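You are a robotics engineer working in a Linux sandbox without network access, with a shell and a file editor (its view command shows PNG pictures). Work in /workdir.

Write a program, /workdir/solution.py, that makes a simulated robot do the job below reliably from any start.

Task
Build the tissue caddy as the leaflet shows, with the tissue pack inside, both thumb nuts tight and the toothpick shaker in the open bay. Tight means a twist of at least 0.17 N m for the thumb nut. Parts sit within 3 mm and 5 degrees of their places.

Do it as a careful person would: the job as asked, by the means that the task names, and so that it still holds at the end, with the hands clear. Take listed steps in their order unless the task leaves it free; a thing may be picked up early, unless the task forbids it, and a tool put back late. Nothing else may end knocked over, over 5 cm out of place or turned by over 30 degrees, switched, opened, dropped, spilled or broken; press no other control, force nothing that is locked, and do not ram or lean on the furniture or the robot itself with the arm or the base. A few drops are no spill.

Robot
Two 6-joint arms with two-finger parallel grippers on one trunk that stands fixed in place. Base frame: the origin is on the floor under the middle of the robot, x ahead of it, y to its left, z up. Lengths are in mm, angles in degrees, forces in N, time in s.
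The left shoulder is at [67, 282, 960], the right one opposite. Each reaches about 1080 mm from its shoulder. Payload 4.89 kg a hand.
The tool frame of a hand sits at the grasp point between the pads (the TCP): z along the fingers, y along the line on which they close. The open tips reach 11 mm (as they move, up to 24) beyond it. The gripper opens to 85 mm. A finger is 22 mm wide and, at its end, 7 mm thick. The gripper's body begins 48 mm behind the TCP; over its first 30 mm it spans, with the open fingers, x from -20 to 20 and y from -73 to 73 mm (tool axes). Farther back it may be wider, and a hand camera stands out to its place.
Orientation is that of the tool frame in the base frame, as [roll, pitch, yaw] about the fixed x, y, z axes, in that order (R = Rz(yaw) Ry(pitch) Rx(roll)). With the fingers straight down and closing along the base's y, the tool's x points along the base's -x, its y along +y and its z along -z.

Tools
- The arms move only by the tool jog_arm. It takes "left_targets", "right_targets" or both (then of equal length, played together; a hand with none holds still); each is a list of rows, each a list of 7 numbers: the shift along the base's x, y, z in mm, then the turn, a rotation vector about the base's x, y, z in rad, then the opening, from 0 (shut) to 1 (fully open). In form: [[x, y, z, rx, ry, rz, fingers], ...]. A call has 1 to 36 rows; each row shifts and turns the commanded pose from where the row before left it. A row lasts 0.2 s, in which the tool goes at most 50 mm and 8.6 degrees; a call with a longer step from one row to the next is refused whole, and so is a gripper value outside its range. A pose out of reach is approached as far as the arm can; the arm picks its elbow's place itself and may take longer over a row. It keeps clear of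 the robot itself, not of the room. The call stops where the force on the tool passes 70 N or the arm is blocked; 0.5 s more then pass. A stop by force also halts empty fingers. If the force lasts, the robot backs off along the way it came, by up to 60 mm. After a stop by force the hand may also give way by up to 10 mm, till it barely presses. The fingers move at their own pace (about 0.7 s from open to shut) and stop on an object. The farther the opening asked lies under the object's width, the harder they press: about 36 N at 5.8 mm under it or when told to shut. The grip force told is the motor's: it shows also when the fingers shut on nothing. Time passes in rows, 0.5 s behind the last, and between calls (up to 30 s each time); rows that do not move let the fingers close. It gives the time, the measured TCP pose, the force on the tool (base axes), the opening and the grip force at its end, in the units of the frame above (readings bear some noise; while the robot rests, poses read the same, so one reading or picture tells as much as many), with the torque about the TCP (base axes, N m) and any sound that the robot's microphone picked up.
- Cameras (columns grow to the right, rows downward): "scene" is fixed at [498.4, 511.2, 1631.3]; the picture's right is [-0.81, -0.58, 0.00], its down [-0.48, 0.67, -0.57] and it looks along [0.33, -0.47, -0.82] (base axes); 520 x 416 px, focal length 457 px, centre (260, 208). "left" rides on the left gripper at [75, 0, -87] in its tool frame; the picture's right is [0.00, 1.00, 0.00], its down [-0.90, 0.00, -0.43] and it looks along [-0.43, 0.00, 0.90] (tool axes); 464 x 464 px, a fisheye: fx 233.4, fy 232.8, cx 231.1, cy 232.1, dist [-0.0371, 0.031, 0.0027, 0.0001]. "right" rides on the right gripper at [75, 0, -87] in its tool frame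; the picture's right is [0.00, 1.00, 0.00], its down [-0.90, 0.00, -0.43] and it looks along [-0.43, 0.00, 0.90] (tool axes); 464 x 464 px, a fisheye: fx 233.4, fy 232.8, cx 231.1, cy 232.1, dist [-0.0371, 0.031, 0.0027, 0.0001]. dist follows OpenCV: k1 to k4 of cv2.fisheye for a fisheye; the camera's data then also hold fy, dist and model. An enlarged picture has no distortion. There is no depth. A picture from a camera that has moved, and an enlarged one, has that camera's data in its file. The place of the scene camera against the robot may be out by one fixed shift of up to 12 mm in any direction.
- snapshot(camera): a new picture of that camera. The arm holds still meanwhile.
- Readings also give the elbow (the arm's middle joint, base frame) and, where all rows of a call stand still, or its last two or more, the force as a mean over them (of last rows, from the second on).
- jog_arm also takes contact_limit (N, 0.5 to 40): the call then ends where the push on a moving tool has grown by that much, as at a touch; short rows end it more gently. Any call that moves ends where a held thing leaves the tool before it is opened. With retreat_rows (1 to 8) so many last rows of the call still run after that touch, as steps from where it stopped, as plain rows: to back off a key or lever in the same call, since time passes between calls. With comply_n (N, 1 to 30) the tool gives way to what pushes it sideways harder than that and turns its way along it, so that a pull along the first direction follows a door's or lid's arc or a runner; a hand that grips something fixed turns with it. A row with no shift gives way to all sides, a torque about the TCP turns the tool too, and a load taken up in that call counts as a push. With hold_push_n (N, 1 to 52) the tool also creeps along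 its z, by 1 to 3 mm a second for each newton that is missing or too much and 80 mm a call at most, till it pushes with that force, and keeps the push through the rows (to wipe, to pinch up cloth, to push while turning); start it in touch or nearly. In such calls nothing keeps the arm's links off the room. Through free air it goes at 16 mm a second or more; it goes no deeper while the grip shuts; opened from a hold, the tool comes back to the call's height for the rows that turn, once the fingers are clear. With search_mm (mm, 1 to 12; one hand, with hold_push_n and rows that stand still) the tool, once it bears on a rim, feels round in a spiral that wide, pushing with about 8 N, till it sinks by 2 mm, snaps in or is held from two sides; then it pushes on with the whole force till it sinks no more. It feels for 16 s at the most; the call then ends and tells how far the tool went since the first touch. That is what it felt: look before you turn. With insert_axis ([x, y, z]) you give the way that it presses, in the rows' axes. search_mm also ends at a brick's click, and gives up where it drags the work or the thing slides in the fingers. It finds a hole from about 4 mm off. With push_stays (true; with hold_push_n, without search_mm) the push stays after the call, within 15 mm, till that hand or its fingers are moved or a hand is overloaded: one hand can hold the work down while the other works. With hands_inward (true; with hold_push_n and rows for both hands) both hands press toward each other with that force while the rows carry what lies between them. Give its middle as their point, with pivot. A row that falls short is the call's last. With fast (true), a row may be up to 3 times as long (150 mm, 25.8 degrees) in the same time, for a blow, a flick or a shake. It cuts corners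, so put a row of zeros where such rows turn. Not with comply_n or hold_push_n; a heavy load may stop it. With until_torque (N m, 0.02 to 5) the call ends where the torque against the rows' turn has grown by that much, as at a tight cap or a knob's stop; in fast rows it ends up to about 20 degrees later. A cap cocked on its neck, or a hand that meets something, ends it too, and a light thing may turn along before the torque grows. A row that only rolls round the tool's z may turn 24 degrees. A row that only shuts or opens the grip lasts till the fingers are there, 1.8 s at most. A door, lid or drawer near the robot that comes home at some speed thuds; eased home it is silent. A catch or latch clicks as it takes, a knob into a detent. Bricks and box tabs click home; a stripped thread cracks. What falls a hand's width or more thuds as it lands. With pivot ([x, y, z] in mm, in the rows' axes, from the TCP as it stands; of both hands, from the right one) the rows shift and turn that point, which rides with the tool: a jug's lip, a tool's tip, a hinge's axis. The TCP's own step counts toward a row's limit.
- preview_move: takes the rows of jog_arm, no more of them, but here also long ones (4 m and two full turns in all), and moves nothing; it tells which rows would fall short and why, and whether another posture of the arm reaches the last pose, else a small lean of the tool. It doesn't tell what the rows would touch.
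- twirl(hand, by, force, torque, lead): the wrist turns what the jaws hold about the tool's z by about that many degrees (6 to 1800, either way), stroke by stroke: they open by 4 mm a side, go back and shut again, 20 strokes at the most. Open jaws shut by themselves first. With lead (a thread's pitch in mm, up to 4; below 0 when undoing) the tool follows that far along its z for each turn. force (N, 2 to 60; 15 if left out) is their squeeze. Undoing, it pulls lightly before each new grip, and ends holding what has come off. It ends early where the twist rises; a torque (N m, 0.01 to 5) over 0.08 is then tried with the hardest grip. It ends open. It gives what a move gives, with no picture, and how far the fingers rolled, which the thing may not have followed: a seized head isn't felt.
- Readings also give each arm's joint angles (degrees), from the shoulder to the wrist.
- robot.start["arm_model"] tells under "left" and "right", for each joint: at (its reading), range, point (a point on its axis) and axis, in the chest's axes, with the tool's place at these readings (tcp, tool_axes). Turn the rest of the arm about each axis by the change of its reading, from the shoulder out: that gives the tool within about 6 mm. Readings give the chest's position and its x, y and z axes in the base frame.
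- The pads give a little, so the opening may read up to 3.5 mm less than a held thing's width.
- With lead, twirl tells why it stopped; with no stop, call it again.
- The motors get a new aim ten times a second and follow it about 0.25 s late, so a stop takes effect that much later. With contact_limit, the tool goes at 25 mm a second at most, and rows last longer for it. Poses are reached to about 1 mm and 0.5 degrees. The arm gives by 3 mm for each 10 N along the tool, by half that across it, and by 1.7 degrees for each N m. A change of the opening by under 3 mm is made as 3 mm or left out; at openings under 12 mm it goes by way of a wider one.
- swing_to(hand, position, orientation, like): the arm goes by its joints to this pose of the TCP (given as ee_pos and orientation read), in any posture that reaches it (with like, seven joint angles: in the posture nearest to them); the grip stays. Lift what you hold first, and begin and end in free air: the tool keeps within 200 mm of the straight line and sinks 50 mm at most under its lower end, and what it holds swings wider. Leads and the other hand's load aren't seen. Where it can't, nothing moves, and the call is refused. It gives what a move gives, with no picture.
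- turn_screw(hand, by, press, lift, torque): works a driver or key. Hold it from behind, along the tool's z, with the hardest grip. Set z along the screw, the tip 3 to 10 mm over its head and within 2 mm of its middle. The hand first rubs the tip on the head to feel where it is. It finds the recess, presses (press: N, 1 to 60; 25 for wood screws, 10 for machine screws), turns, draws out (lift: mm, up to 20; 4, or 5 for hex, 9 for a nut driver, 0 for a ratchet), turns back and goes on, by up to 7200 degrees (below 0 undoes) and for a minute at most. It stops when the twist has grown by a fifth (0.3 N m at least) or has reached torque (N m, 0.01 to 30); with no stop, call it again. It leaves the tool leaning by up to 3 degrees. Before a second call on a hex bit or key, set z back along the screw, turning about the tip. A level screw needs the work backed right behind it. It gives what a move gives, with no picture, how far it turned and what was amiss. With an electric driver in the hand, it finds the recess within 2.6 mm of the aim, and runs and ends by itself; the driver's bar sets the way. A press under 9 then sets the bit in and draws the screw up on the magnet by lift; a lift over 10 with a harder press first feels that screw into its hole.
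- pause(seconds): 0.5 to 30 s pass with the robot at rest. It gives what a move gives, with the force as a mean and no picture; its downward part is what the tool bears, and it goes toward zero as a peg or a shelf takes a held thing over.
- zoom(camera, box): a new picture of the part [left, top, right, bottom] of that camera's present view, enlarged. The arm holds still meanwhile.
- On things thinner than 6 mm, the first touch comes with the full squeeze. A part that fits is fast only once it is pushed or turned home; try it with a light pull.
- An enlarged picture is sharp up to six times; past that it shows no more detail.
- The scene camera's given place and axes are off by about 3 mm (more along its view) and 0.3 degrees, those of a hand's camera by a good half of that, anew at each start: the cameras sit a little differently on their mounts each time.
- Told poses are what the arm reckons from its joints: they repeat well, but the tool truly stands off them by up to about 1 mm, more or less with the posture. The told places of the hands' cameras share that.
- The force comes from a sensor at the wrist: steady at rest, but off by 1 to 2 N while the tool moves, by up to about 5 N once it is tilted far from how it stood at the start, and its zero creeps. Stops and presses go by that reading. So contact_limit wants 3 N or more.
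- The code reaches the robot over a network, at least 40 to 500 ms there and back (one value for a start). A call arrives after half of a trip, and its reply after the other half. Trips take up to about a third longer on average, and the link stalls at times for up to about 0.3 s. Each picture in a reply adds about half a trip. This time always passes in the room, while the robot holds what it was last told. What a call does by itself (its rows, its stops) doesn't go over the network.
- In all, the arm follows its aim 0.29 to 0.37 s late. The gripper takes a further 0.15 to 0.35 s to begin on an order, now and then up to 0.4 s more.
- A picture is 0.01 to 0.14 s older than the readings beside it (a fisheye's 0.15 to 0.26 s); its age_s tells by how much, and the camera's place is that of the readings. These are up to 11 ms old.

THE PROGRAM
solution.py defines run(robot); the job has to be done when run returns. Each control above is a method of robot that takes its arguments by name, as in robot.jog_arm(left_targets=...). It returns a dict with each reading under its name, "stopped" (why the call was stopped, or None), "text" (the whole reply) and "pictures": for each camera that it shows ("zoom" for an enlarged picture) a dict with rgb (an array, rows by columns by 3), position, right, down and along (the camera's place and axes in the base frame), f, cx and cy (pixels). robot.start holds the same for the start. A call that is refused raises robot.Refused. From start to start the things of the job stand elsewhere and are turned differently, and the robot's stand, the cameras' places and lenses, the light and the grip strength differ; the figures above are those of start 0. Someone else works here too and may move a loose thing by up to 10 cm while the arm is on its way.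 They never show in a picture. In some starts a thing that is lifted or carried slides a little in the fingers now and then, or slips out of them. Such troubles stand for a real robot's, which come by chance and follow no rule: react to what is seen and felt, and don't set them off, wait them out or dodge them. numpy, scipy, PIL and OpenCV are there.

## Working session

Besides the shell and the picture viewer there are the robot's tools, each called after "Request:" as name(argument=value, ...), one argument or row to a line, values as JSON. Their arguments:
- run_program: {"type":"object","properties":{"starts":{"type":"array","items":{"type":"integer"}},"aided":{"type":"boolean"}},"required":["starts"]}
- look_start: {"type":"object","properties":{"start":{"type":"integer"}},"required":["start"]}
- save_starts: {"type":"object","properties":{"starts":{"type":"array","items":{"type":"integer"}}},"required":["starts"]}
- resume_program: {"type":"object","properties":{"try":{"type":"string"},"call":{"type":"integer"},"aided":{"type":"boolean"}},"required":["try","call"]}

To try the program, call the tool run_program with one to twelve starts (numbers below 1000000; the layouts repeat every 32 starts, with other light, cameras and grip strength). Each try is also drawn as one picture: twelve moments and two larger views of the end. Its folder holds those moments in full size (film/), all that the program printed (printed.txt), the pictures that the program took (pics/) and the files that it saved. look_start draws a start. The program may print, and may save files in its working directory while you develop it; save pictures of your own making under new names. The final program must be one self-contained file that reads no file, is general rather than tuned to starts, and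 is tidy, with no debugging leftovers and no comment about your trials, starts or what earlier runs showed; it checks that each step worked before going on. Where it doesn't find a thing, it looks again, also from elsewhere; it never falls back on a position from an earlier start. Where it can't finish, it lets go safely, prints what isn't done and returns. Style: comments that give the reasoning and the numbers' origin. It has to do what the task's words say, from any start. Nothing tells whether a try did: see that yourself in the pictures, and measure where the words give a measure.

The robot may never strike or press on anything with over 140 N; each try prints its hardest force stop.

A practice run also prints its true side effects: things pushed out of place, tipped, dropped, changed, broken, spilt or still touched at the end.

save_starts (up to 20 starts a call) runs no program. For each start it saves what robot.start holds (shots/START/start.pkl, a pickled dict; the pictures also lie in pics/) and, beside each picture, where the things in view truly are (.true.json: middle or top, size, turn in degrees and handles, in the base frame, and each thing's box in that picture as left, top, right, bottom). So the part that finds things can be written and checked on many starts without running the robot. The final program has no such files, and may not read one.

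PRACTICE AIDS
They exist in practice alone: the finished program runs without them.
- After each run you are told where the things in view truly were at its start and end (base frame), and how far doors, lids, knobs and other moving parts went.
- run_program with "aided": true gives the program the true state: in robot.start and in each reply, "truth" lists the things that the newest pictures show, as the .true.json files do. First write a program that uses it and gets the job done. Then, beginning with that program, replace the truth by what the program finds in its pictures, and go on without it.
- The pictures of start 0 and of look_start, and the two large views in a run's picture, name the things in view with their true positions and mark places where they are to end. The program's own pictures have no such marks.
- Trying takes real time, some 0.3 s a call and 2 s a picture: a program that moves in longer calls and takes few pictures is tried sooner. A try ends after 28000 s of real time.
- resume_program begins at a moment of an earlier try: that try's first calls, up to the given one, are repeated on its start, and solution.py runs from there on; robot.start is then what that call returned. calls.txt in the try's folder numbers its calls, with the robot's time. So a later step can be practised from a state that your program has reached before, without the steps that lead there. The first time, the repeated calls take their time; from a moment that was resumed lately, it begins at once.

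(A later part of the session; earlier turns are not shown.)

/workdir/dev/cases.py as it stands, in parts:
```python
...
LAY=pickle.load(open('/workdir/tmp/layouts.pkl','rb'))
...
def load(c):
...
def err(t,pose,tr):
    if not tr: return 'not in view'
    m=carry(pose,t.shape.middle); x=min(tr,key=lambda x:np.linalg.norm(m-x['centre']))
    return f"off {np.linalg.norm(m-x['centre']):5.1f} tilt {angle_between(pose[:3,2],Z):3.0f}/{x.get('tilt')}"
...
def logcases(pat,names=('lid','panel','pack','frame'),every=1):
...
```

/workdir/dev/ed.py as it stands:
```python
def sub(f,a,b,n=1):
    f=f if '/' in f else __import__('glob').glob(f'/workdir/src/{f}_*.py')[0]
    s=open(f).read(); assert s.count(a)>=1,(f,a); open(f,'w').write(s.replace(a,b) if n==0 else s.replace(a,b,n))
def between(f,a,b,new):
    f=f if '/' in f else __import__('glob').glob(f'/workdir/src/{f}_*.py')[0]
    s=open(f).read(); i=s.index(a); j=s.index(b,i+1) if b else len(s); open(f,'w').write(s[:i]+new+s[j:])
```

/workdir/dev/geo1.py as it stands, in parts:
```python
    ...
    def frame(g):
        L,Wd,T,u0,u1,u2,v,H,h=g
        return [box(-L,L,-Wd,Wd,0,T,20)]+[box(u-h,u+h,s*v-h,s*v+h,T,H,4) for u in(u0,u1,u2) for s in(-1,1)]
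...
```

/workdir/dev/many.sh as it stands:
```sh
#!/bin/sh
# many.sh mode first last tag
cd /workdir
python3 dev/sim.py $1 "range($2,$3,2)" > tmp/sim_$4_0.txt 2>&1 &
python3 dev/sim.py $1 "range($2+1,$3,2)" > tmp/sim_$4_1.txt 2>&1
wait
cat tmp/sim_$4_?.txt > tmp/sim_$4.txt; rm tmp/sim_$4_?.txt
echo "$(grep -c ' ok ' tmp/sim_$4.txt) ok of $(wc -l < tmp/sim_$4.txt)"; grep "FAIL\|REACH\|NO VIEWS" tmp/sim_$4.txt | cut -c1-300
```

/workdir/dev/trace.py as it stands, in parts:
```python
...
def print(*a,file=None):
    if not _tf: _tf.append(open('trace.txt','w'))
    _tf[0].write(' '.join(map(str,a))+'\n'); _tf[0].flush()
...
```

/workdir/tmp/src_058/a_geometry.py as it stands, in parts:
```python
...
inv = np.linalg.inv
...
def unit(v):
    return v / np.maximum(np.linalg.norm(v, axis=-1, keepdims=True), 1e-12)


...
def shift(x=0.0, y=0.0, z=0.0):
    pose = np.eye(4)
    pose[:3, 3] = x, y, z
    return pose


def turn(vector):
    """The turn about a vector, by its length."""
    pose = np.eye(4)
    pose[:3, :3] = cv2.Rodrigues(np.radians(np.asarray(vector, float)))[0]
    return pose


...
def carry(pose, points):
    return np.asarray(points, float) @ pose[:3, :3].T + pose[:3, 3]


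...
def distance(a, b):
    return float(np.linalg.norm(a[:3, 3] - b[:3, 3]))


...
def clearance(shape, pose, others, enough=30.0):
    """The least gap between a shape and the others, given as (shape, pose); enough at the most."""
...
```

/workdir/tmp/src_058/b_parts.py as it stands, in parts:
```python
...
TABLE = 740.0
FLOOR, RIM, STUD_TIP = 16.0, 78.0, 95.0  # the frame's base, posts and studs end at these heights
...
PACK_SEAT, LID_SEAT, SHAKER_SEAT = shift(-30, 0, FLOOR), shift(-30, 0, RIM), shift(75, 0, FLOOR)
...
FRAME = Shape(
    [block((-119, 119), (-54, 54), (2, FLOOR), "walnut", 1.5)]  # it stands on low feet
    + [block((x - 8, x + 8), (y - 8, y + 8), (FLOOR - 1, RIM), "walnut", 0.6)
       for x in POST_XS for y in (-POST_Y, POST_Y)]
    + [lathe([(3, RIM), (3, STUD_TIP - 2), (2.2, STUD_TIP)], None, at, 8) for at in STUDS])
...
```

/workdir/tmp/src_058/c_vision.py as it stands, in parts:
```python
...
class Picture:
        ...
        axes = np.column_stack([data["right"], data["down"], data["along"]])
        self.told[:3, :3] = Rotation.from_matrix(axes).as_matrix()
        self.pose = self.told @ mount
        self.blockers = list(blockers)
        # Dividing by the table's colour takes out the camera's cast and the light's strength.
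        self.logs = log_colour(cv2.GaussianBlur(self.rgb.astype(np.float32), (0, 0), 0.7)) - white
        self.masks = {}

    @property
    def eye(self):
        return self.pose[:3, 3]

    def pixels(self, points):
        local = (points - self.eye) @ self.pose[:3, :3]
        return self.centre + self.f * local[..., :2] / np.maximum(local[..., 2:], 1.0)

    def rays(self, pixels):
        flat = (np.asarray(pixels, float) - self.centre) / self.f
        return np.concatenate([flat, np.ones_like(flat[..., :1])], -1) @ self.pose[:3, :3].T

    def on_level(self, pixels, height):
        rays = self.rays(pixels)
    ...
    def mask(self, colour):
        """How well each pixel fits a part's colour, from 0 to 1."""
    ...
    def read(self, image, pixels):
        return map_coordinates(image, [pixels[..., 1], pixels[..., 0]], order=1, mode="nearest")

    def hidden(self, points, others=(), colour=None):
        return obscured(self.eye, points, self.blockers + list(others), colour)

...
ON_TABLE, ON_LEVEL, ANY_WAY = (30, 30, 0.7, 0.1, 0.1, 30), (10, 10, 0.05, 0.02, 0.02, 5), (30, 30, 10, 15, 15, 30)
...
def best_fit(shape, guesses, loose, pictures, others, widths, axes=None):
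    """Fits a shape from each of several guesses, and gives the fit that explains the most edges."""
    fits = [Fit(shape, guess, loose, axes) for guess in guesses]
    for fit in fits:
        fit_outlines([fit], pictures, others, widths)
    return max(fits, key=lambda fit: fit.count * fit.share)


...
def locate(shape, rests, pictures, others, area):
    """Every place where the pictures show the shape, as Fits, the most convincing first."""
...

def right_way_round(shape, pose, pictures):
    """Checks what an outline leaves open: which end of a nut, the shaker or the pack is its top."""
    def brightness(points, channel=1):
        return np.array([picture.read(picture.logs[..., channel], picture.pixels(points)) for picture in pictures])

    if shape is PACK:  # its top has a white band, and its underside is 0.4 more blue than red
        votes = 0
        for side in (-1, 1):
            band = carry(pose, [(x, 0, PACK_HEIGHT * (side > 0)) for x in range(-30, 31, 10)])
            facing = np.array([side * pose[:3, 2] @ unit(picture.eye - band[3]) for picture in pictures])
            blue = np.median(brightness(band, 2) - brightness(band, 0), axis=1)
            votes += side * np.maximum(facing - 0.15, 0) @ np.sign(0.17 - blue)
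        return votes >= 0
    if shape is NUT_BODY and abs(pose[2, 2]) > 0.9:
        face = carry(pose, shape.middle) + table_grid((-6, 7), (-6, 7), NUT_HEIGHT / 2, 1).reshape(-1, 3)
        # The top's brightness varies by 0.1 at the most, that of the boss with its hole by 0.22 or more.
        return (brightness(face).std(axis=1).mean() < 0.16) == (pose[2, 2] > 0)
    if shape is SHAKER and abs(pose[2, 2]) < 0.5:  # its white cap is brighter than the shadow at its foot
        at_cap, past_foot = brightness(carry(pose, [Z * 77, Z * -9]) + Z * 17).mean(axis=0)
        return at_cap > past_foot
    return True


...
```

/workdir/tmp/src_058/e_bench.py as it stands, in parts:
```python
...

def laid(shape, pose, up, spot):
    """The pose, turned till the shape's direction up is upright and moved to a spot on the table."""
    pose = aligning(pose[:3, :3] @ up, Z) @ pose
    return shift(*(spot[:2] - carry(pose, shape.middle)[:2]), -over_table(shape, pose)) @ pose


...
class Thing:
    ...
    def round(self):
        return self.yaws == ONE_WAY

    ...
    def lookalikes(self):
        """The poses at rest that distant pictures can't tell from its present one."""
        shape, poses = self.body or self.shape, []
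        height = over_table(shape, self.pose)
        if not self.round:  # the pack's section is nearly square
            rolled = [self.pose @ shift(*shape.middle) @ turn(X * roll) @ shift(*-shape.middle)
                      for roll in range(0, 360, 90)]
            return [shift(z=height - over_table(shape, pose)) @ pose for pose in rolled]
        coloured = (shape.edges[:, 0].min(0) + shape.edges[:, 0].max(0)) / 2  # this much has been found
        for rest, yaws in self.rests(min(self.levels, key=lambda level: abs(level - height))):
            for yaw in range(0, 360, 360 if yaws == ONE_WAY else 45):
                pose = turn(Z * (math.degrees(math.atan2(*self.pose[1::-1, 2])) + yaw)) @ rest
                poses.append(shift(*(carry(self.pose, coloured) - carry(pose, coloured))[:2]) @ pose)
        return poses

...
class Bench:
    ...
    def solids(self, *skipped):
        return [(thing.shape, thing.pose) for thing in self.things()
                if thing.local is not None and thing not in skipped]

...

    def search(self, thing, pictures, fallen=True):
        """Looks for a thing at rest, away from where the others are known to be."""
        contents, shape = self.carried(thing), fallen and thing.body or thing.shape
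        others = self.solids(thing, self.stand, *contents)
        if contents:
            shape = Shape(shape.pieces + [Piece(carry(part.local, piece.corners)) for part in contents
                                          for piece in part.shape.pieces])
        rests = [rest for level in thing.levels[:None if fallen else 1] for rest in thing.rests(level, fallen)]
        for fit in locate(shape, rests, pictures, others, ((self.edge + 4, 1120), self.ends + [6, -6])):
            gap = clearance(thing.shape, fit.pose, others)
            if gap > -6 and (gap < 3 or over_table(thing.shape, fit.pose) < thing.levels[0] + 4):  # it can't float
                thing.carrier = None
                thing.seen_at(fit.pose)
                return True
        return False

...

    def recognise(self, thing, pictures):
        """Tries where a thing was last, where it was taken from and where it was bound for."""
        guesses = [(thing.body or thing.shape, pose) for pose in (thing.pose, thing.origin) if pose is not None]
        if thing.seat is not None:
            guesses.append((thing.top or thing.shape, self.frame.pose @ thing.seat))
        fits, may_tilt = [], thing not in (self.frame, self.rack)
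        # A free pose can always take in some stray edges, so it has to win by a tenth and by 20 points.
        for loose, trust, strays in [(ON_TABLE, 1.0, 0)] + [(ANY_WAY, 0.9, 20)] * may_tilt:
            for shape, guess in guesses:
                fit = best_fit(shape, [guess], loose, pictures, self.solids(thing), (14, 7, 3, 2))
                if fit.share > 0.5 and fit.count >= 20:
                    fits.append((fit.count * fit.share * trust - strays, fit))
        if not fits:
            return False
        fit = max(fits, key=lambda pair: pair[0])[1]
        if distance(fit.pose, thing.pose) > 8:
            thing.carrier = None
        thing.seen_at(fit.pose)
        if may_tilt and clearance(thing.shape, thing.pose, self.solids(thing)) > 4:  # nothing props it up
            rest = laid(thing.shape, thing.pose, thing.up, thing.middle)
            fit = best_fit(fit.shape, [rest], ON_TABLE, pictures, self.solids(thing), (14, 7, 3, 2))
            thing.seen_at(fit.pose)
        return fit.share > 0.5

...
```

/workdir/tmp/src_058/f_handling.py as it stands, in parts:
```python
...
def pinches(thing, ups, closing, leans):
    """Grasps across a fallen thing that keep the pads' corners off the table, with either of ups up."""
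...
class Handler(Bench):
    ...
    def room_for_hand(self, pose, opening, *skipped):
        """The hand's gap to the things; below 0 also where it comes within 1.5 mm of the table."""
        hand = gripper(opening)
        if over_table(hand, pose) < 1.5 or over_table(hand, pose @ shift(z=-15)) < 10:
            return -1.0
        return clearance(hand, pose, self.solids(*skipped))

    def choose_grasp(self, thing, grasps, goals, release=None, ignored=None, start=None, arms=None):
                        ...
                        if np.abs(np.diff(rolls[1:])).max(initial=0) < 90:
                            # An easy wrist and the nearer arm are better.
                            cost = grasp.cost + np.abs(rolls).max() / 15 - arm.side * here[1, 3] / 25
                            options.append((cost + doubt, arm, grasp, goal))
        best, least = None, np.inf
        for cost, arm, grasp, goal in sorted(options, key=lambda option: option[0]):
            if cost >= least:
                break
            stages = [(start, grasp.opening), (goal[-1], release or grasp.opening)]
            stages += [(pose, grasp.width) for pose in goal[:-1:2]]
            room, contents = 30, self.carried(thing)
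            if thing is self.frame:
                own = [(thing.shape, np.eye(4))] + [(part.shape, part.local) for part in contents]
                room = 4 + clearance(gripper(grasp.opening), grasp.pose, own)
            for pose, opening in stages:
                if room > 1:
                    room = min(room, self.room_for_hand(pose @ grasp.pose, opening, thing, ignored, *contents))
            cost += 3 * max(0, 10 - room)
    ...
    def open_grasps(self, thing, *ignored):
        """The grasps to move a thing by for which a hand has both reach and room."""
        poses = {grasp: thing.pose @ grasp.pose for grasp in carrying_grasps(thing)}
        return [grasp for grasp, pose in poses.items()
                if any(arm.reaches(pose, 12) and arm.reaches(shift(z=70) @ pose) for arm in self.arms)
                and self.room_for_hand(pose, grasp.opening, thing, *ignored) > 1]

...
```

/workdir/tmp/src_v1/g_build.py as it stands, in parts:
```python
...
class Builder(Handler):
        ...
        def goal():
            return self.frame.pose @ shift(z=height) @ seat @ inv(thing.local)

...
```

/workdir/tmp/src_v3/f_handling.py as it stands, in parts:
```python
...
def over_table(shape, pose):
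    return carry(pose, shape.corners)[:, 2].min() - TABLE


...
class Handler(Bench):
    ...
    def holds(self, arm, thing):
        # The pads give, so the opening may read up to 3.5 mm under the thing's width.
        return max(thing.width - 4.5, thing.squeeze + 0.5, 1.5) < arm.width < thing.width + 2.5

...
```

```bash
cd /workdir; cat > tmp/an.py <<'EOF'
import re,numpy as np,collections
cases=[]
for l in open('/workdir/tmp/r1.txt').readlines()+open('/workdir/tmp/r2.txt').readlines():
    if not l.startswith('    '): cases.append((l.strip(),[])); continue
    m=re.search(r'(\w+) +(\S+) *([TA]) share (\S+) n *(\d+) fill (\S+) gap (\S+) low (\S+) at \[(.*)\] moved (\d+) (.*)',l)
    if m: cases[-1][1].append(m)
for head,F in cases:
    if not F: continue
    if F[0][1]=='frame':
        if float(F[0][4])<.6: print(head,'|',F[0][0])
        continue
    if F[0][1]=='pack': continue
    mer=lambda m:int(m[5])*float(m[4])*(1 if m[3]=='T' else .9)-20*(m[3]=='A')
    old=max([m for m in F if 'tip' not in m[2]],key=mer,default=None)
    new=max([m for m in F if float(m[6])>.85 and float(m[8])>-8],key=mer,default=None)
    e=lambda m:m and (lambda x:float(x[1]) if x else -1)(re.search(r'off +(\S+)',m[11]))
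    if (e(new) or 0)>4.5 or (e(old) or 0)>4.5 or (old is None)!=(new is None): print(head[:32],'| old',old and (old[2],old[3],e(old)),'| new',new and new[0][6:].split(' at ')[0]+' '+new[11])
EOF
python3 tmp/an.py | cut -c1-220
```

```text
057_start19 322 lid found (929.7 | old None | new tip-60 A share 0.95 n 525 fill 1.00 gap 10 low -1 off   1.5 tilt   1/0
057_start9 301 lid found (737.34 | old ('seat', 'T', 8.3) | new tip60  A share 0.95 n 271 fill 1.00 gap -0 low 75 off   0.4 tilt   7/7
057_start9 320 lid found (831.48 | old None | new tip-60 A share 0.95 n 365 fill 0.99 gap -0 low 0 off   1.3 tilt  53/53
058_start1 340 lid found (834.59 | old None | new tip-60 A share 0.92 n 335 fill 0.99 gap 0 low 0 off   2.0 tilt  52/52
058_start1 401 lid found (860.94 | old None | new tip60  A share 0.91 n 500 fill 1.00 gap 14 low 1 off   1.4 tilt   0/0
058_start13 302 lid found (755.5 | old None | new tip60  A share 0.87 n 368 fill 1.00 gap -1 low 1 off   0.9 tilt  10/10
058_start17 289 lid found (712.9 | old None | new tip60  A share 0.93 n 319 fill 0.99 gap -0 low -1 off   1.6 tilt  52/51
058_start22 304 lid found (715.2 | old None | new tip-60 A share 0.82 n 232 fill 0.99 gap 1 low -1 off   2.1 tilt  59/58
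058_start22 346 frame found (744.05,-30.72,740.00) yaw 13.96 tilt 0.00 | frame last   T share 0.57 n 107 fill 0.75 gap 27 low 2 at [744.1 -30.7 740. ] moved 2 off   3.0 tilt   0/0
058_start27 259 frame found (748.69,-96.60,740.00) yaw -115.48 tilt 0.00 | frame last   T share 0.48 n  93 fill 0.71 gap 30 low 2 at [748.5 -96.5 740. ] moved 17 off  17.5 tilt   0/0
058_start5 293 lid found (724.10 | old None | new tip-60 A share 0.92 n 335 fill 0.99 gap -1 low -0 off   1.0 tilt 112/68
058_start5 305 lid found (712.92 | old ('seat', 'T', 70.8) | new None
058_start9 267 lid found (730.80 | old ('last', 'A', 7.6) | new tip60  A share 0.85 n 237 fill 0.99 gap 0 low -0 off   0.7 tilt  57/57
031_start137 103 cross panel fou | old ('last', 'A', 43.0) | new last   A share 0.58 n  89 fill 0.92 gap -7 low 4 off  43.0 tilt  62/0
031_start137 117 cross panel fou | old ('last', 'T', 47.5) | new tip-60 A share 0.70 n 105 fill 0.97 gap -11 low -2 off  50.0 tilt  90/0
031_start137 131 cross panel fou | old ('last', 'T', 47.5) | new tip-60 A share 0.72 n 108 fill 0.98 gap -11 low -2 off  50.0 tilt  90/0
031_start137 145 cross panel fou | old ('last', 'T', 47.6) | new tip-60 A share 0.69 n 103 fill 0.98 gap -11 low -2 off  49.9 tilt  90/0
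031_start137 159 cross panel fou | old ('last', 'T', 47.4) | new tip-60 A share 0.69 n 102 fill 0.98 gap -11 low -2 off  49.7 tilt  89/0
032_start161 317 cross panel fou | old None | new tip60  A share 0.92 n 198 fill 1.00 gap 30 low -2 off   2.9 tilt  95/90
047_start0 71 long panel found ( | old ('last', 'A', 29.6) | new tip-60 A share 0.98 n 321 fill 1.00 gap 30 low -2 off   3.7 tilt  94/90
047_start3 112 short panel found | old None | new tip60  A share 0.71 n 130 fill 1.00 gap 30 low -4 off   8.9 tilt  72/90
047_start30 112 short panel foun | old None | new tip60  A share 0.85 n 157 fill 1.00 gap 30 low -2 off   2.1 tilt  86/90
```

```bash
cd /workdir; cat > tmp/t.py <<'EOF'
exec(open('/workdir/dev/cases.py').read())
for run,n,b,t,P,tr,fo in logcases(sys.argv[1],names=('frame',),every=1000):
    s=f'{run} {n} '
    for W in ((14,7,3,2),(4,2)):
        f=best_fit(t.shape,[t.pose],ON_TABLE,P,b.solids(t),W); s+=f'| {f.share:.2f} n{f.count:4} moved {distance(f.pose,t.pose):4.1f} {err(t,f.pose,tr)[:9]}'
    print(s)
EOF
python3 tmp/t.py '05[78]_*' | awk '$4<0.75'
```

```text
057_start13 274 | 0.74 n 207 moved  2.2 off   3.5| 0.75 n 210 moved  2.2 off   3.5
057_start13 293 | 0.63 n 151 moved  1.3 off   3.0| 0.62 n 149 moved  1.3 off   3.0
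057_start13 310 | 0.73 n 190 moved  0.7 off   3.1| 0.73 n 190 moved  0.7 off   3.1
057_start17 253 | 0.74 n 224 moved  2.7 off   3.2| 0.74 n 224 moved  2.7 off   3.2
057_start3 287 | 0.74 n 150 moved  1.0 off   2.8| 0.74 n 149 moved  1.0 off   2.8
057_start3 337 | 0.68 n 162 moved  1.7 off   2.4| 0.68 n 163 moved  1.7 off   2.4
057_start3 346 | 0.74 n 164 moved  0.3 off   2.5| 0.74 n 165 moved  0.3 off   2.5
058_start13 277 | 0.69 n 152 moved  2.4 off   4.1| 0.68 n 152 moved  2.4 off   4.0
058_start17 285 | 0.72 n 133 moved  1.9 off   2.6| 0.71 n 133 moved  1.9 off   2.6
058_start22 299 | 0.73 n 133 moved  0.9 off   2.7| 0.74 n 133 moved  0.9 off   2.7
058_start22 346 | 0.57 n 107 moved  1.8 off   3.0| 0.57 n 107 moved  1.8 off   3.0
058_start27 259 | 0.48 n  93 moved 17.2 off  17.5| 0.41 n  73 moved  1.8 off   2.9
058_start5 317 | 0.61 n 302 moved  1.5 off   3.9| 0.61 n 304 moved  1.5 off   3.9
```

```bash
cd /workdir; cat > tmp/e.py <<'EOF'
import sys; sys.path.insert(0,'dev')
from ed import *
sub('c','''def right_way_round(''','''def filled_share(shape, pose, pictures, others):
    """How much of a shape's silhouette shows its colour."""
    middles = np.array([piece.corners.mean(0) for piece in shape.pieces])
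    points, shown = carry(pose, 0.7 * shape.edges[:, 0] + 0.3 * middles[shape.owners]), []
    for picture in pictures:
        pixels = picture.pixels(points[~picture.hidden(points, others)])
        shown += list(picture.read(picture.mask(shape.colour), pixels[picture.holds(pixels)]))
    return sum(shown) / max(len(shown), 1)


def right_way_round(''')
sub('e','''def laid(shape''','''def rolled(shape, pose, angle, height=0.0):
    """The pose, turned about the shape's length, with its lowest point so high over the table."""
    pose = pose @ shift(*shape.middle) @ turn(X * angle) @ shift(*-shape.middle)
    return shift(z=height - over_table(shape, pose)) @ pose


def laid(shape''')
sub('e','''            rolled = [self.pose @ shift(*shape.middle) @ turn(X * roll) @ shift(*-shape.middle)
                      for roll in range(0, 360, 90)]
            return [shift(z=height - over_table(shape, pose)) @ pose for pose in rolled]
''','''            return [rolled(shape, self.pose, angle, height) for angle in range(0, 360, 90)]
''')
sub('e','''    @property
    def up(self):''','''    @property
    def flat(self):
        return np.ptp(self.shape.corners, axis=0).min() < 10

    @property
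    def up(self):''')
between('e','''    def recognise(''','''        if not fits:
            return False
        fit = max(fits, key=lambda pair''','''    def recognise(self, thing, pictures):
        """Tries where a thing was last, where it was taken from and where it was bound for."""
        guesses = [(thing.body or thing.shape, pose) for pose in (thing.pose, thing.origin) if pose is not None]
        if thing.seat is not None:
            guesses.append((thing.top or thing.shape, self.frame.pose @ thing.seat))
        fits, others, may_tilt = [], self.solids(thing), thing not in (self.frame, self.rack)
        # What is flat may have come down on an edge, and lean against something.
        tilted = guesses * may_tilt + [(thing.shape, rolled(thing.shape, thing.pose, angle))
                                       for angle in (-60, 60) if thing.flat]
        # A free pose can always take in some stray edges, so it has to win by a tenth and by 20 points.
        for tried, loose, trust, strays in ((guesses, ON_TABLE, 1.0, 0), (tilted, ANY_WAY, 0.9, 20)):
            for shape, guess in tried:
                fit = best_fit(shape, [guess], loose, pictures, others, (24,) * thing.flat + (14, 7, 3, 2))
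                # The caddy's own edges can feign the outline of a panel or the lid, but not its face.
                feigned = thing.flat and (filled_share(shape, fit.pose, pictures, others) < 0.85
                                          or over_table(shape, fit.pose) < -8)
                if fit.share > 0.5 and fit.count >= 20 and not feigned and (thing.falls or fit.pose[2, 2] > 0):
                    fits.append((fit.count * fit.share * trust - strays, fit))
''')
sub('e','''        if may_tilt and clearance(thing.shape, thing.pose, self.solids(thing)) > 4:  # nothing props it up
            rest = laid(thing.shape, thing.pose, thing.up, thing.middle)
            fit = best_fit(fit.shape, [rest], ON_TABLE, pictures, self.solids(thing), (14, 7, 3, 2))
''','''        if may_tilt and clearance(thing.shape, thing.pose, others) > 4:  # nothing props it up
            rest = laid(thing.shape, thing.pose, thing.up, thing.middle)
            fit = best_fit(fit.shape, [rest], ON_TABLE, pictures, others, (14, 7, 3, 2))
''')
sub('e','''        for fit in locate(shape, rests, pictures, others, ((self.edge + 4, 1120), self.ends + [6, -6])):
            gap = clearance(thing.shape, fit.pose, others)
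            if gap > -6 and (gap < 3 or over_table(thing.shape, fit.pose) < thing.levels[0] + 4):  # it can't float
''','''        for fit in locate(shape, rests, pictures, others, ((self.edge + 4, 1120), self.ends + [6, -6])):
            # It can't be inside another thing, and only the caddy can hold it up.
            if clearance(thing.shape, fit.pose, others) > -6 and (
                    over_table(thing.shape, fit.pose) < thing.levels[0] + 4 or self.over_frame(fit.pose)):
''')
sub('e','''    def search(self''','''    def over_frame(self, pose):
        return FRAME.gap(self.frame.pose, np.r_[pose[:2, 3], TABLE + FLOOR / 2]) < 0

    def search(self''')
sub('f','''            stages = [(start, grasp.opening), (goal[-1], release or grasp.opening)]
''','''            stages = [(start, grasp.opening), (start, grasp.width), (goal[-1], release or grasp.opening)]
''')
sub('f','''                and self.room_for_hand(pose, grasp.opening, thing, *ignored) > 1]''','''                and all(self.room_for_hand(pose, gap, thing, *ignored) > 1 for gap in (grasp.opening, grasp.width))]''')
EOF
python3 tmp/e.py; grep -n "def level_directions" -A22 src/f_handling.py | head -5
```

```text
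57:def level_directions(thing):
58-    """The directions that are level in a fallen thing's rest and that the jaws may close along."""
59-    if thing.round:
60-        across = X if thing.up[2] == -1 else unit(np.cross(thing.up, Z))
61-        return [carry(turn(thing.up * yaw), across) for yaw in range(0, 360, 30)]
```

```bash
cd /workdir; cat > tmp/t.py <<'EOF'
exec(open('/workdir/dev/cases.py').read())
for run,c in cases('058_start13'):
    if c['name']!='thumb nut' or not 360<c['n']<400: continue
    b,t,P,tr=load(c); L=inv(b.frame.pose@LID_SEAT)
    print(c['n'],carry(L,t.middle),[carry(L,x['centre']) for x in tr],t.up,carry(L@t.pose,Z)-carry(L@t.pose,0*Z))
    for step in (30,15,10):
        across=unit(np.cross(t.up,Z)); best=[]
        for yaw in range(0,180,step):
            for g in pinches(t,[t.up],carry(turn(t.up*yaw),across),(0,)):
                for side in (0,-2.5,2.5,-5,5):
                    p=t.pose@g.pose@shift(x=side); best.append((round(min(b.room_for_hand(p,w,t) for w in (g.opening,g.width)),1),yaw,side))
        print(step,sorted(best)[::-1][:6])
EOF
python3 tmp/t.py
```

```text
362 [-35.5   1.5  -2.2] [array([-78.8, 180.9, -71. ]), array([-36.6,   2.1,  -2. ]), array([-78.8, 180.9, -71. ]), array([-36.6,   2.1,  -2. ])] [-0.7  0.   0.7] [ 0.  -0.7  0.7]
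30 [(np.float64(-2.5), 150, 5), (np.float64(-2.5), 150, 5), (np.float64(-2.5), 150, 2.5), (np.float64(-2.5), 150, 2.5), (np.float64(-2.5), 150, 0), (np.float64(-2.5), 150, 0)]
15 [(np.float64(-2.5), 165, 5), (np.float64(-2.5), 165, 2.5), (np.float64(-2.5), 165, 0), (np.float64(-2.5), 165, 0), (np.float64(-2.5), 165, -2.5), (np.float64(-2.5), 165, -5)]
10 [(np.float64(-2.5), 170, 5), (np.float64(-2.5), 170, 2.5), (np.float64(-2.5), 170, 2.5), (np.float64(-2.5), 170, 0), (np.float64(-2.5), 170, 0), (np.float64(-2.5), 170, -2.5)]
377 [-35.5   1.   -2.2] [array([-78.8, 180.7, -71. ]), array([-36.4,   2. ,  -2. ]), array([-78.8, 180.7, -71. ]), array([-36.4,   2. ,  -2. ])] [-0.7 -0.   0.7] [ 0.  -0.7  0.7]
30 [(np.float64(-2.5), 150, 5), (np.float64(-2.5), 150, 2.5), (np.float64(-2.5), 150, -2.5), (np.float64(-2.5), 150, -5), (np.float64(-2.5), 30, 5), (np.float64(-2.5), 30, 5)]
15 [(np.float64(-2.5), 165, 5), (np.float64(-2.5), 165, 2.5), (np.float64(-2.5), 165, -2.5), (np.float64(-2.5), 165, -5), (np.float64(-2.5), 150, 5), (np.float64(-2.5), 150, 2.5)]
10 [(np.float64(-2.5), 170, 5), (np.float64(-2.5), 170, 2.5), (np.float64(-2.5), 170, 0), (np.float64(-2.5), 170, 0), (np.float64(-2.5), 170, -2.5), (np.float64(-2.5), 170, -5)]
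392 [-35.5   1.1  -2.2] [array([-78.9, 180.9, -71. ]), array([-36.5,   2.3,  -2. ]), array([-78.9, 180.9, -71. ]), array([-36.5,   2.3,  -2. ])] [-0.7 -0.   0.7] [ 0.  -0.7  0.7]
30 [(np.float64(-2.5), 150, 5), (np.float64(-2.5), 150, 2.5), (np.float64(-2.5), 150, -2.5), (np.float64(-2.5), 150, -5), (np.float64(-2.5), 30, 5), (np.float64(-2.5), 30, 5)]
15 [(np.float64(-2.5), 165, 5), (np.float64(-2.5), 165, 2.5), (np.float64(-2.5), 165, 0), (np.float64(-2.5), 165, 0), (np.float64(-2.5), 165, -2.5), (np.float64(-2.5), 165, -5)]
10 [(np.float64(-2.5), 170, 5), (np.float64(-2.5), 170, 2.5), (np.float64(-2.5), 170, 0), (np.float64(-2.5), 170, 0), (np.float64(-2.5), 170, -2.5), (np.float64(-2.5), 170, -5)]
```

```bash
cd /workdir; cat > tmp/t.py <<'EOF'
exec(open('/workdir/dev/cases.py').read())
for run,c in cases(sys.argv[1]):
    if c['name']=='frame': continue
    b,t,P,tr=load(c); r=b.recognise(t,P)
    if r!=c['old'][0] or r and distance(t.pose,c['old'][1])>2: print(run,c['n'],t.name,'old',c['old'][0],err(t,c['old'][1],tr),'new',r,err(t,t.pose,tr),flush=True)
EOF
(python3 tmp/t.py '058_start[12]*' > tmp/r1.txt 2>&1 & python3 tmp/t.py '058_start[3-9]*' > tmp/r2.txt 2>&1; wait); cat tmp/r1.txt tmp/r2.txt; LIMIT=300 sh dev/many.sh r 0 24 r
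```

```text
Traceback (most recent call last):
  File "/workdir/tmp/t.py", line 4, in <module>
    b,t,P,tr=load(c); r=b.recognise(t,P)
                        ~~~~~~~~~~~^^^^^
  File "/workdir/src/e_bench.py", line 332, in recognise
    fit = best_fit(shape, [guess], loose, pictures, others, (24,) * thing.flat + (14, 7, 3, 2))
                                                            ~~~~~~^~~~~~~~~~~~
TypeError: can't multiply sequence by non-int of type 'numpy.bool'
Traceback (most recent call last):
  File "/workdir/tmp/t.py", line 4, in <module>
    b,t,P,tr=load(c); r=b.recognise(t,P)
                        ~~~~~~~~~~~^^^^^
  File "/workdir/src/e_bench.py", line 332, in recognise
    fit = best_fit(shape, [guess], loose, pictures, others, (24,) * thing.flat + (14, 7, 3, 2))
                                                            ~~~~~~^~~~~~~~~~~~
TypeError: can't multiply sequence by non-int of type 'numpy.bool'
24 ok of 24
```

```bash
cd /workdir; sed -i 's/return np.ptp(self.shape.corners, axis=0).min() < 10/return bool(np.ptp(self.shape.corners, axis=0).min() < 10)/' src/e_bench.py; (python3 tmp/t.py '058_start[12]*' > tmp/r1.txt 2>&1 & python3 tmp/t.py '058_start[3-9]*' > tmp/r2.txt 2>&1; wait); cat tmp/r1.txt tmp/r2.txt
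```

```text
058_start1 344 lid old False off  86.1 tilt   0/52 new True off   2.0 tilt  52/52
058_start13 307 lid old False off 119.9 tilt   0/10 new True off   0.9 tilt  10/10
058_start17 293 lid old False off  85.5 tilt   0/51 new True off   1.6 tilt  52/51
058_start22 308 lid old False off  80.5 tilt   0/58 new True off   2.1 tilt  59/58
058_start3 261 short panel old False off   1.3 tilt   0/0 new True off   0.4 tilt   0/0
058_start5 297 lid old True off  55.8 tilt  18/68 new True off   1.0 tilt  68/68
058_start5 309 lid old True off  70.8 tilt   0/68 new False off  45.5 tilt  18/68
058_start9 271 lid old False off  79.2 tilt   0/57 new True off   0.7 tilt  57/57
058_start9 311 lid old True off   0.6 tilt   0/0 new True off   4.3 tilt   0/0
```

```bash
cd /workdir; cat > tmp/t2.py <<'EOF'
exec(open('/workdir/dev/cases.py').read())
_b=best_fit
def best_fit(shape,g,loose,*a,**k):
    f=_b(shape,g,loose,*a,**k); print(loose==ON_TABLE,g[0][:3,3],f'{f.share:.2f}',f.count,f.pose[:3,3],err(t,f.pose,tr),round(filled_share(shape,f.pose,P,b.solids(t)),2),over_table(shape,f.pose)); return f
for run,c in cases('058_start9'):
    if c['n']!=311: continue
    b,t,P,tr=load(c); r=b.recognise(t,P); print(t.pose[:3,3],tr[0]['centre'],clearance(t.shape,t.pose,b.solids(t)))
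EOF
python3 tmp/t2.py
```

```text
True [730.8  -3.7 752. ] 0.87 460 [714.9  -9.7 744.2] off   4.3 tilt   0/0 1.0 4.064395646861385
True [ 928.9 -296.9  752. ] 0.14 48 [ 932.2 -316.9  751.8] off 375.6 tilt   0/0 0.22 11.759147525805474
True [ 662.9 -240.3  818. ] 0.04 8 [ 664.2 -241.7  818. ] off 249.9 tilt   0/0 0.1 77.98029002737417
False [730.8  -3.7 752. ] 0.94 497 [715.5  -9.7 740. ] off   0.6 tilt   0/0 1.0 -0.5626786001261053
False [ 928.9 -296.9  752. ] 0.28 32 [ 946.4 -334.7  749.9] off 397.9 tilt   6/0 0.08 2.2354547730302556
False [ 662.9 -240.3  818. ] 0.05 9 [ 661.5 -241.7  817.1] off 249.8 tilt   5/0 0.13 68.57888134013103
False [733.7  -5.6 783.3] 0.14 63 [719.  -22.1 783.9] off  43.0 tilt  63/0 0.73 -30.040352400329994
False [727.9  -1.9 783.3] 0.41 183 [723.  -24.  769.7] off  34.0 tilt  48/0 0.89 -8.555219048457616
[714.9  -9.7 744.2] [716.0, -10.0, 744.0] -0.40437494151056796
```

```bash
cd /workdir; cat > tmp/e.py <<'EOF'
import sys; sys.path.insert(0,'dev')
from ed import *
sub('e','''        for tried, loose, trust, strays in ((guesses, ON_TABLE, 1.0, 0), (tilted, ANY_WAY, 0.9, 20)):
            for shape, guess in tried:
                fit = best_fit(shape, [guess], loose, pictures, others, (24,) * thing.flat + (14, 7, 3, 2))
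''','''        for tried, loose, widths, trust, strays in ((guesses, ON_TABLE, (14, 7, 3, 2), 1.0, 0),
                                                    (tilted, ANY_WAY, (24, 14, 7, 3, 2), 0.9, 20)):
            for shape, guess in tried:
                fit = best_fit(shape, [guess], loose, pictures, others, widths)
''')
EOF
python3 tmp/e.py; (python3 tmp/t.py '058_start[12]*' > tmp/r1.txt 2>&1 & python3 tmp/t.py '058_start[3-9]*' > tmp/r2.txt 2>&1; wait); cat tmp/r1.txt tmp/r2.txt
```

```text
058_start1 344 lid old False off  86.1 tilt   0/52 new True off   2.0 tilt  52/52
058_start13 307 lid old False off 119.9 tilt   0/10 new True off   0.9 tilt  10/10
058_start17 293 lid old False off  85.5 tilt   0/51 new True off   1.6 tilt  52/51
058_start17 491 thumb nut old False off  19.8 tilt   0/0 new True off   1.8 tilt   5/0
058_start17 546 thumb nut old False off  20.9 tilt   0/0 new True off  13.3 tilt   2/0
058_start22 308 lid old False off  80.5 tilt   0/58 new True off   2.1 tilt  59/58
058_start3 261 short panel old False off   1.3 tilt   0/0 new True off  46.6 tilt  68/0
058_start5 297 lid old True off  55.8 tilt  18/68 new True off   1.0 tilt  68/68
058_start5 309 lid old True off  70.8 tilt   0/68 new False off  45.5 tilt  18/68
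058_start5 325 thumb nut old True off   3.6 tilt   0/84 new True off   1.9 tilt  28/84
058_start9 271 lid old False off  79.2 tilt   0/57 new True off   0.7 tilt  57/57
```

```bash
cd /workdir; sed -i "s/058_start9/058_start3/; s/!=311/!=261/" tmp/t2.py; python3 tmp/t2.py; grep -B14 -A14 "^\[25[0-9].*find_again short" runs/058_start3/trace.txt | cut -c1-170 | head -50
```

```text
True [778.  -27.9 756. ] 0.95 19 [778.8 -27.  755.9] off   0.4 tilt   0/0 1.0 15.85692819191138
True [897.2 163.8 748.1] 0.00 0 [897.2 163.8 748.1] off  95.7 tilt   0/0 0.0 8.093313983831536
True [778.  -27.9 756. ] 0.95 19 [778.8 -27.  755.9] off   0.4 tilt   0/0 1.0 15.856930171802105
False [778.  -27.9 756. ] 0.88 15 [778.8 -27.2 755.3] off   1.0 tilt   1/0 0.99 15.045072645571508
False [897.2 163.8 748.1] 0.00 0 [897.2 163.8 748.1] off  95.7 tilt   0/0 0.0 8.093313983831536
False [778.  -27.9 756. ] 0.88 15 [778.8 -27.2 755.3] off   1.0 tilt   1/0 0.99 15.045059423824
False [760.  -47.5 741.9] 0.00 0 [760.  -47.5 741.9] off  29.7 tilt  60/0 0.38 0.0
False [796.1  -8.3 741.9] 1.00 22 [812.   17.  737.2] off  46.6 tilt  68/0 1.0 -5.810424357493503
[812.   17.  737.2] [779.0, -27.0, 787.0] -7.6327703785661924
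   in hand [ 0.54 -0.03 59.64 -0.03 -0.04 -0.04] frame (750.05,53.25,740.00) yaw -42.92 tilt 0.00
   [244 537s] settled [-0.17  0.09  0.04  0.17 -0.14  0.04]
  [245 543s] lower left 32.0 -> 32.4 left [778.2, -27.3, 870.2] [-179.8, 0.1, 137.0] F [-0.6, -0.9, -0.1] T [0.12, -0.06, 0.04] w 4.8 30.1
    [246 548s] jog_arm >> stopped in row 21 (left hand): TOUCH
  [246 548s] lower left 61.6 -> 54.1 left [778.5, -27.8, 816.1] [-179.8, 0.1, 137.0] F [-0.7, -0.2, 0.2] T [0.0, -0.1, 0.04] w 4.8 30.3
      best walnut273 p[71] 0.94 n84 d [ 0.38  0.2   0.   -0.   -0.    0.21]
  [248 550s] opening 14.0 left [778.5, -27.8, 816.2] [-179.8, 0.1, 137.0] F [-0.7, 0.1, -0.4] T [-0.02, -0.09, 0.03] w 14.0 0.0
      best pine78 p[72] 0.36 n12 d [0.12 0.13 0.   0.   0.   0.09]
trying again: the short panel isn't seen in its place
[251 553s] recover 
[252 555s] find_again frame
      best walnut273 p[73, 74] 0.79 n246 d [-0.08 -0.91  0.34 -0.01  0.01  0.26]
      best walnut273 p[73, 74] 0.10 n33 d [-13.63 -37.6   -0.07  -0.    -0.     1.66]
   found (749.98,52.34,740.00) yaw -42.66 tilt 0.00
[256 562s] find_again short panel
      best pine78 p[75, 76] 0.95 n19 d [ 0.79  0.89 -0.14  0.   -0.   -0.94]
      best pine78 p[75, 76] 0.00 n0 d [ 0.  0. -0.  0. -0.  0.]
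      best pine78 p[75, 76] 0.95 n19 d [ 0.79  0.89 -0.14  0.   -0.   -0.94]
      best pine78 p[75, 76] 0.94 n15 d [ 0.75  0.7  -0.7  -0.58 -0.13 -0.82]
      best pine78 p[75, 76] 0.00 n0 d [ 0.  0. -0.  0. -0.  0.]
      best pine78 p[75, 76] 0.94 n15 d [ 0.75  0.7  -0.7  -0.58 -0.13 -0.82]
      locate pine78 p[75, 76] ['782,-18,740,137 s0.64 0.50']
   found (782.28,-17.71,740.00) yaw 136.86 tilt 0.00
[261 575s] fit short panel 
[261 575s] stand_up short panel
[261 575s] set_aside short panel
[261 575s] drag short panel
[261 575s] make_room short panel
[261 575s] set_aside shaker 
```

```bash
cd /workdir; grep -h "^trying again" runs/0[3-5]*/trace.txt | cut -c15-75 | sed 's/row [0-9]*/row N/; s/left\|right/X/g' | sort | uniq -c | sort -rn | head -30; grep -B1 "isn't seen in its place" runs/0[3-5]*/trace.txt | grep best | cut -c1-120; cat dev/pics.py | head -30
```

```text
     72 the X arm was stopped: the held thing X the tool
     43 there is no way to move the thumb nut
     31 the shaker is lost
     27 the tissue pack isn't where it was
     20 the thumb nut isn't where it was
     19 the X arm was stopped: stopped in row N (X hand): the h
     18 the tissue pack can't be gripped
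     12 the X arm was stopped: stopped in row N (X hand): the
     11 there is no way to move the lid
     11 the lid doesn't go home
      7 there is no way to move the cross panel
      7 the thumb nut can't be gripped
      7 the lid isn't where it was
      7 the lid is lost
      5 there is no way to move the shaker
      5 the tissue pack isn't seen in its place
      5 the thread doesn't take the thumb nut
      5 the cross panel doesn't go home
      5 the X arm was stopped: stopped in row N (X hand): th
      4 the short panel isn't seen in its place
      4 the X arm was stopped: stopped in row N (X hand): the 
      3 the short panel can't be watched
      3 the lid can't be gripped
      3 not found: rack
      2 the short panel doesn't go home
      2 the X hand lost what it held
      1 the tissue pack is lost
      1 the thumb nut is lost
      1 the cross panel isn't where it was
runs/031_start130/trace.txt-      best blue131 p[49] 0.31 n31 d [-2.16 -0.88 -0.01  0.    0.    0.89]
runs/032_start137/trace.txt-      best pine78 p[69] 0.44 n16 d [ 0.04 -0.03  0.   -0.    0.    0.01]
runs/032_start164/trace.txt-      best blue131 p[64] 0.36 n36 d [ 0.23  0.57 -0.01  0.    0.    0.04]
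runs/033_start195/trace.txt-      best pine78 p[78] 0.37 n10 d [ 0.12  0.25  0.   -0.    0.   -1.62]
runs/036_start83/trace.txt-      best blue131 p[52] 0.40 n40 d [-0.27  0.94 -0.01  0.    0.    0.02]
runs/046_start26/trace.txt-      best blue131 p[72] 0.44 n44 d [ 0.46  1.63 -0.01  0.   -0.    0.01]
runs/053_start322/trace.txt-      best pine78 p[77] 0.44 n16 d [ 0.    0.05  0.   -0.    0.    1.1 ]
runs/053_start324/trace.txt-      best blue131 p[54] 0.35 n35 d [ 0.24  0.89 -0.01  0.    0.    0.08]
runs/058_start3/trace.txt-      best pine78 p[72] 0.36 n12 d [0.12 0.13 0.   0.   0.   0.09]
import json,glob,numpy as np,cv2
from PIL import Image
def load(f):
    d=json.load(open(f.replace('.png','.json')))
    for k in('position','right','down','along'): d[k]=np.array(d[k],float)
    d['rgb']=np.array(Image.open(f).convert('RGB')); d['file']=f
    return d
def proj(p,P):
    d=P-p['position']; x,y,z=d@p['right'],d@p['down'],d@p['along']
    return np.stack([p['cx']+p['f']*x/z,p['cy']+p['f']*y/z],-1)
def rect(p,o,yaw,z,ur,vr,s=12,off=-0.5):
    a=np.radians(yaw); u=np.arange(ur[0]*s,ur[1]*s)/s; v=np.arange(vr[1]*s,vr[0]*s,-1)/s
    U,V=np.meshgrid(u,v)
    P=np.stack([o[0]+U*np.cos(a)-V*np.sin(a),o[1]+U*np.sin(a)+V*np.cos(a),U*0+z],-1)
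    q=(proj(p,P)+off).astype(np.float32)
    return cv2.remap(p['rgb'],q[...,0],q[...,1],cv2.INTER_CUBIC)
```

```bash
cd /workdir; cat > tmp/e.py <<'EOF'
import sys; sys.path.insert(0,'dev')
from ed import *
sub('e','''                if fit.share > 0.5 and fit.count >= 20 and not feigned and (thing.falls or fit.pose[2, 2] > 0):
                    fits.append((fit.count * fit.share * trust - strays, fit))
''','''                merit = fit.count * fit.share * trust - strays
                if fit.share > 0.5 and merit > 10 and not feigned and (thing.falls or fit.pose[2, 2] > 0):
                    fits.append((merit, fit))
''')
EOF
python3 tmp/e.py; (python3 tmp/t.py '058_start[12]*' > tmp/r1.txt 2>&1 & python3 tmp/t.py '058_start[3-9]*' > tmp/r2.txt 2>&1; wait); cat tmp/r1.txt tmp/r2.txt
cat > tmp/t3.py <<'EOF'
exec(open('/workdir/dev/cases.py').read())
for pat in sys.argv[1:]:
  for run,n,b,t,P,tr,fo in logcases(pat,names=('lid','panel','pack')):
    r=b.recognise(t,P); f=_re.search(r'found \((\S+),(\S+),(\S+)\)',fo); e=err(t,t.pose,tr)
    d=np.linalg.norm(t.pose[:3,3]-[float(x) for x in f.groups()]) if f else -1
    seat=t.seat is not None and distance(t.pose,b.frame.pose@t.seat)<5
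    if r and (float(e.split()[1])>5 if tr else d>5) or seat or not r: print(run,n,t.name,r,'seat' if seat else '',e,f'from old {d:.0f}',flush=True)
EOF
(python3 tmp/t3.py '05[0-7]_*' '02[9]_*' > tmp/r1.txt 2>&1 & python3 tmp/t3.py '0[34]*' > tmp/r2.txt 2>&1; wait); cat tmp/r1.txt tmp/r2.txt | awk '{k=$1 $3 $4 $5 $6; if(c[k]++<1) print}'
```

```text
058_start1 344 lid old False off  86.1 tilt   0/52 new True off   2.0 tilt  52/52
058_start13 307 lid old False off 119.9 tilt   0/10 new True off   0.9 tilt  10/10
058_start17 293 lid old False off  85.5 tilt   0/51 new True off   1.6 tilt  52/51
058_start22 308 lid old False off  80.5 tilt   0/58 new True off   2.1 tilt  59/58
058_start3 261 short panel old False off   1.3 tilt   0/0 new True off   0.4 tilt   0/0
058_start5 297 lid old True off  55.8 tilt  18/68 new True off   1.0 tilt  68/68
058_start5 309 lid old True off  70.8 tilt   0/68 new False off  45.5 tilt  18/68
058_start5 325 thumb nut old True off   3.6 tilt   0/84 new True off   1.9 tilt  28/84
058_start9 271 lid old False off  79.2 tilt   0/57 new True off   0.7 tilt  57/57
053_start322 281 short panel True seat off   0.9 tilt   0/0 from old 80
053_start324 176 tissue pack True seat off   1.1 tilt   0/0 from old 0
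056_start343 10 lid False  off 232.1 tilt   0/10 from old 227
057_start0 295 lid False  off 160.5 tilt   0/175 from old 157
057_start13 297 lid False  off 123.7 tilt   0/25 from old 145
057_start17 288 lid False  off 161.1 tilt   0/9 from old 158
057_start19 303 lid False  off 169.9 tilt   0/0 from old 169
057_start3 292 lid False  off 171.3 tilt   0/37 from old 175
057_start5 294 lid False  off 128.9 tilt   0/9 from old 125
029_start110 419 short panel False  off 168.9 tilt   0/90 from old 133
029_start78 305 lid False  off  85.8 tilt   1/35 from old 117
029_start79 201 tissue pack False  off  55.1 tilt   0/0 from old 54
030_start100 175 cross panel True seat off   0.9 tilt   0/0 from old 0
030_start101 149 cross panel True seat off   0.8 tilt   0/0 from old 210
030_start109 159 cross panel True seat off   1.2 tilt   0/0 from old 0
030_start110 178 cross panel True seat off   1.4 tilt   0/0 from old 0
030_start98 155 tissue pack False  off  89.7 tilt  60/90 from old 100
030_start98 160 cross panel True seat off   1.0 tilt   0/0 from old 210
031_start130 176 tissue pack True seat off   1.2 tilt   0/0 from old 0
031_start137 73 cross panel False  off  31.4 tilt   0/0 from old 67
031_start137 103 cross panel True  off  43.0 tilt  62/0 from old 14
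031_start138 145 tissue pack False  off  98.4 tilt   0/0 from old 98
031_start141 155 tissue pack False  off  59.3 tilt   0/0 from old 61
032_start161 283 cross panel False  off 127.9 tilt   0/0 from old 152
032_start164 221 tissue pack True seat off   0.8 tilt   0/0 from old 0
032_start164 351 lid True seat off   0.4 tilt   0/0 from old 0
034_start226 173 cross panel True seat off   0.8 tilt   0/0 from old 209
034_start231 166 cross panel True seat off   0.2 tilt   0/0 from old 209
034_start48 183 tissue pack False  off  87.8 tilt  60/90 from old 76
034_start48 187 cross panel True seat off   0.4 tilt   2/0 from old 1
034_start49 144 cross panel False seat off   1.6 tilt   0/0 from old 212
034_start50 186 cross panel True seat off   1.3 tilt   0/0 from old 0
034_start51 196 cross panel True seat off   2.0 tilt   0/0 from old 210
034_start52 170 tissue pack False  off  85.4 tilt  60/0 from old 100
034_start52 174 cross panel True seat off   2.2 tilt   0/0 from old 0
034_start53 176 tissue pack False  off  68.6 tilt   0/0 from old 69
035_start51 118 tissue pack False  off  93.7 tilt  60/90 from old 81
035_start52 98 tissue pack False  off  85.1 tilt  60/90 from old 72
035_start53 120 tissue pack False  off  92.1 tilt   0/0 from old 92
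035_start65 96 tissue pack False  off  88.7 tilt  60/0 from old 106
035_start70 105 tissue pack False  off 133.2 tilt  59/0 from old 147
035_start72 109 tissue pack False  off  87.6 tilt  60/0 from old 103
035_start81 77 tissue pack False  off  87.0 tilt  60/0 from old 103
036_start83 153 tissue pack True seat off   2.7 tilt   0/0 from old 0
046_start25 140 tissue pack False  off 100.7 tilt   0/0 from old 99
046_start26 230 tissue pack True seat off   0.6 tilt   0/0 from old 0
047_start0 34 tissue pack False  off  69.4 tilt   0/0 from old 70
```

```bash
cd /workdir; cat > tmp/t3.py <<'EOF'
exec(open('/workdir/dev/cases.py').read())
for pat in sys.argv[1:]:
  for run,n,b,t,P,tr,fo in logcases(pat,names=('lid','panel')):
    b.edge,b.ends=LAY[int(run.split('start')[1])%32]['edge'],LAY[int(run.split('start')[1])%32]['ends']
    if b.recognise(t,P): continue
    s=b.search(t,P); e=err(t,t.pose,tr)
    r=s and b.recognise(t,P)
    print(run,n,t.name,'search',s,e,'| then',r,err(t,t.pose,tr),flush=True)
EOF
(python3 tmp/t3.py '05[0-8]_*' > tmp/r1.txt 2>&1 & python3 tmp/t3.py '0[34]*' '02[59]_*' > tmp/r2.txt 2>&1; wait); cat tmp/r1.txt tmp/r2.txt
```

```text
056_start343 10 lid search True off   5.2 tilt   0/10 | then True off   2.7 tilt  13/10
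057_start0 295 lid search True off   4.3 tilt   0/175 | then True off   0.9 tilt   5/175
057_start13 297 lid search False off 123.7 tilt   0/25 | then False off 123.7 tilt   0/25
057_start17 288 lid search True off   3.6 tilt   0/9 | then True off   9.0 tilt   0/9
057_start19 303 lid search True off   1.4 tilt   0/0 | then True off   1.4 tilt   0/0
057_start3 292 lid search False off 171.3 tilt   0/37 | then False off 171.3 tilt   0/37
057_start5 294 lid search True off   4.5 tilt   0/9 | then True off   1.7 tilt   8/9
058_start27 263 lid search False off  93.6 tilt   0/7 | then False off  93.6 tilt   0/7
058_start27 314 lid search True off   1.3 tilt   0/180 | then True off   1.3 tilt   0/180
058_start3 365 lid search True off   3.1 tilt   0/10 | then True off   0.8 tilt  11/10
058_start5 305 lid search False off  45.5 tilt  18/68 | then False off  45.5 tilt  18/68
058_start9 326 lid search False off 881.4 tilt   0/180 | then False off 881.4 tilt   0/180
058_start9 358 lid search False off 881.4 tilt   0/180 | then False off 881.4 tilt   0/180
058_start9 390 lid search False off 881.4 tilt   0/180 | then False off 881.4 tilt   0/180
058_start9 422 lid search False off 881.4 tilt   0/180 | then False off 881.4 tilt   0/180
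058_start9 454 lid search False off 881.4 tilt   0/180 | then False off 881.4 tilt   0/180
031_start137 73 cross panel search False off  31.4 tilt   0/0 | then False off  31.4 tilt   0/0
032_start161 283 cross panel search True off   1.8 tilt  90/90 | then True off   1.8 tilt  90/90
034_start49 144 cross panel search False off   1.6 tilt   0/0 | then False off   1.6 tilt   0/0
025_start65 203 cross panel search True off   1.3 tilt  90/90 | then True off   1.3 tilt  90/90
029_start110 419 short panel search True off   1.7 tilt  90/90 | then True off   1.7 tilt  90/90
029_start78 305 lid search False off  85.8 tilt   1/35 | then False off  85.8 tilt   1/35
```

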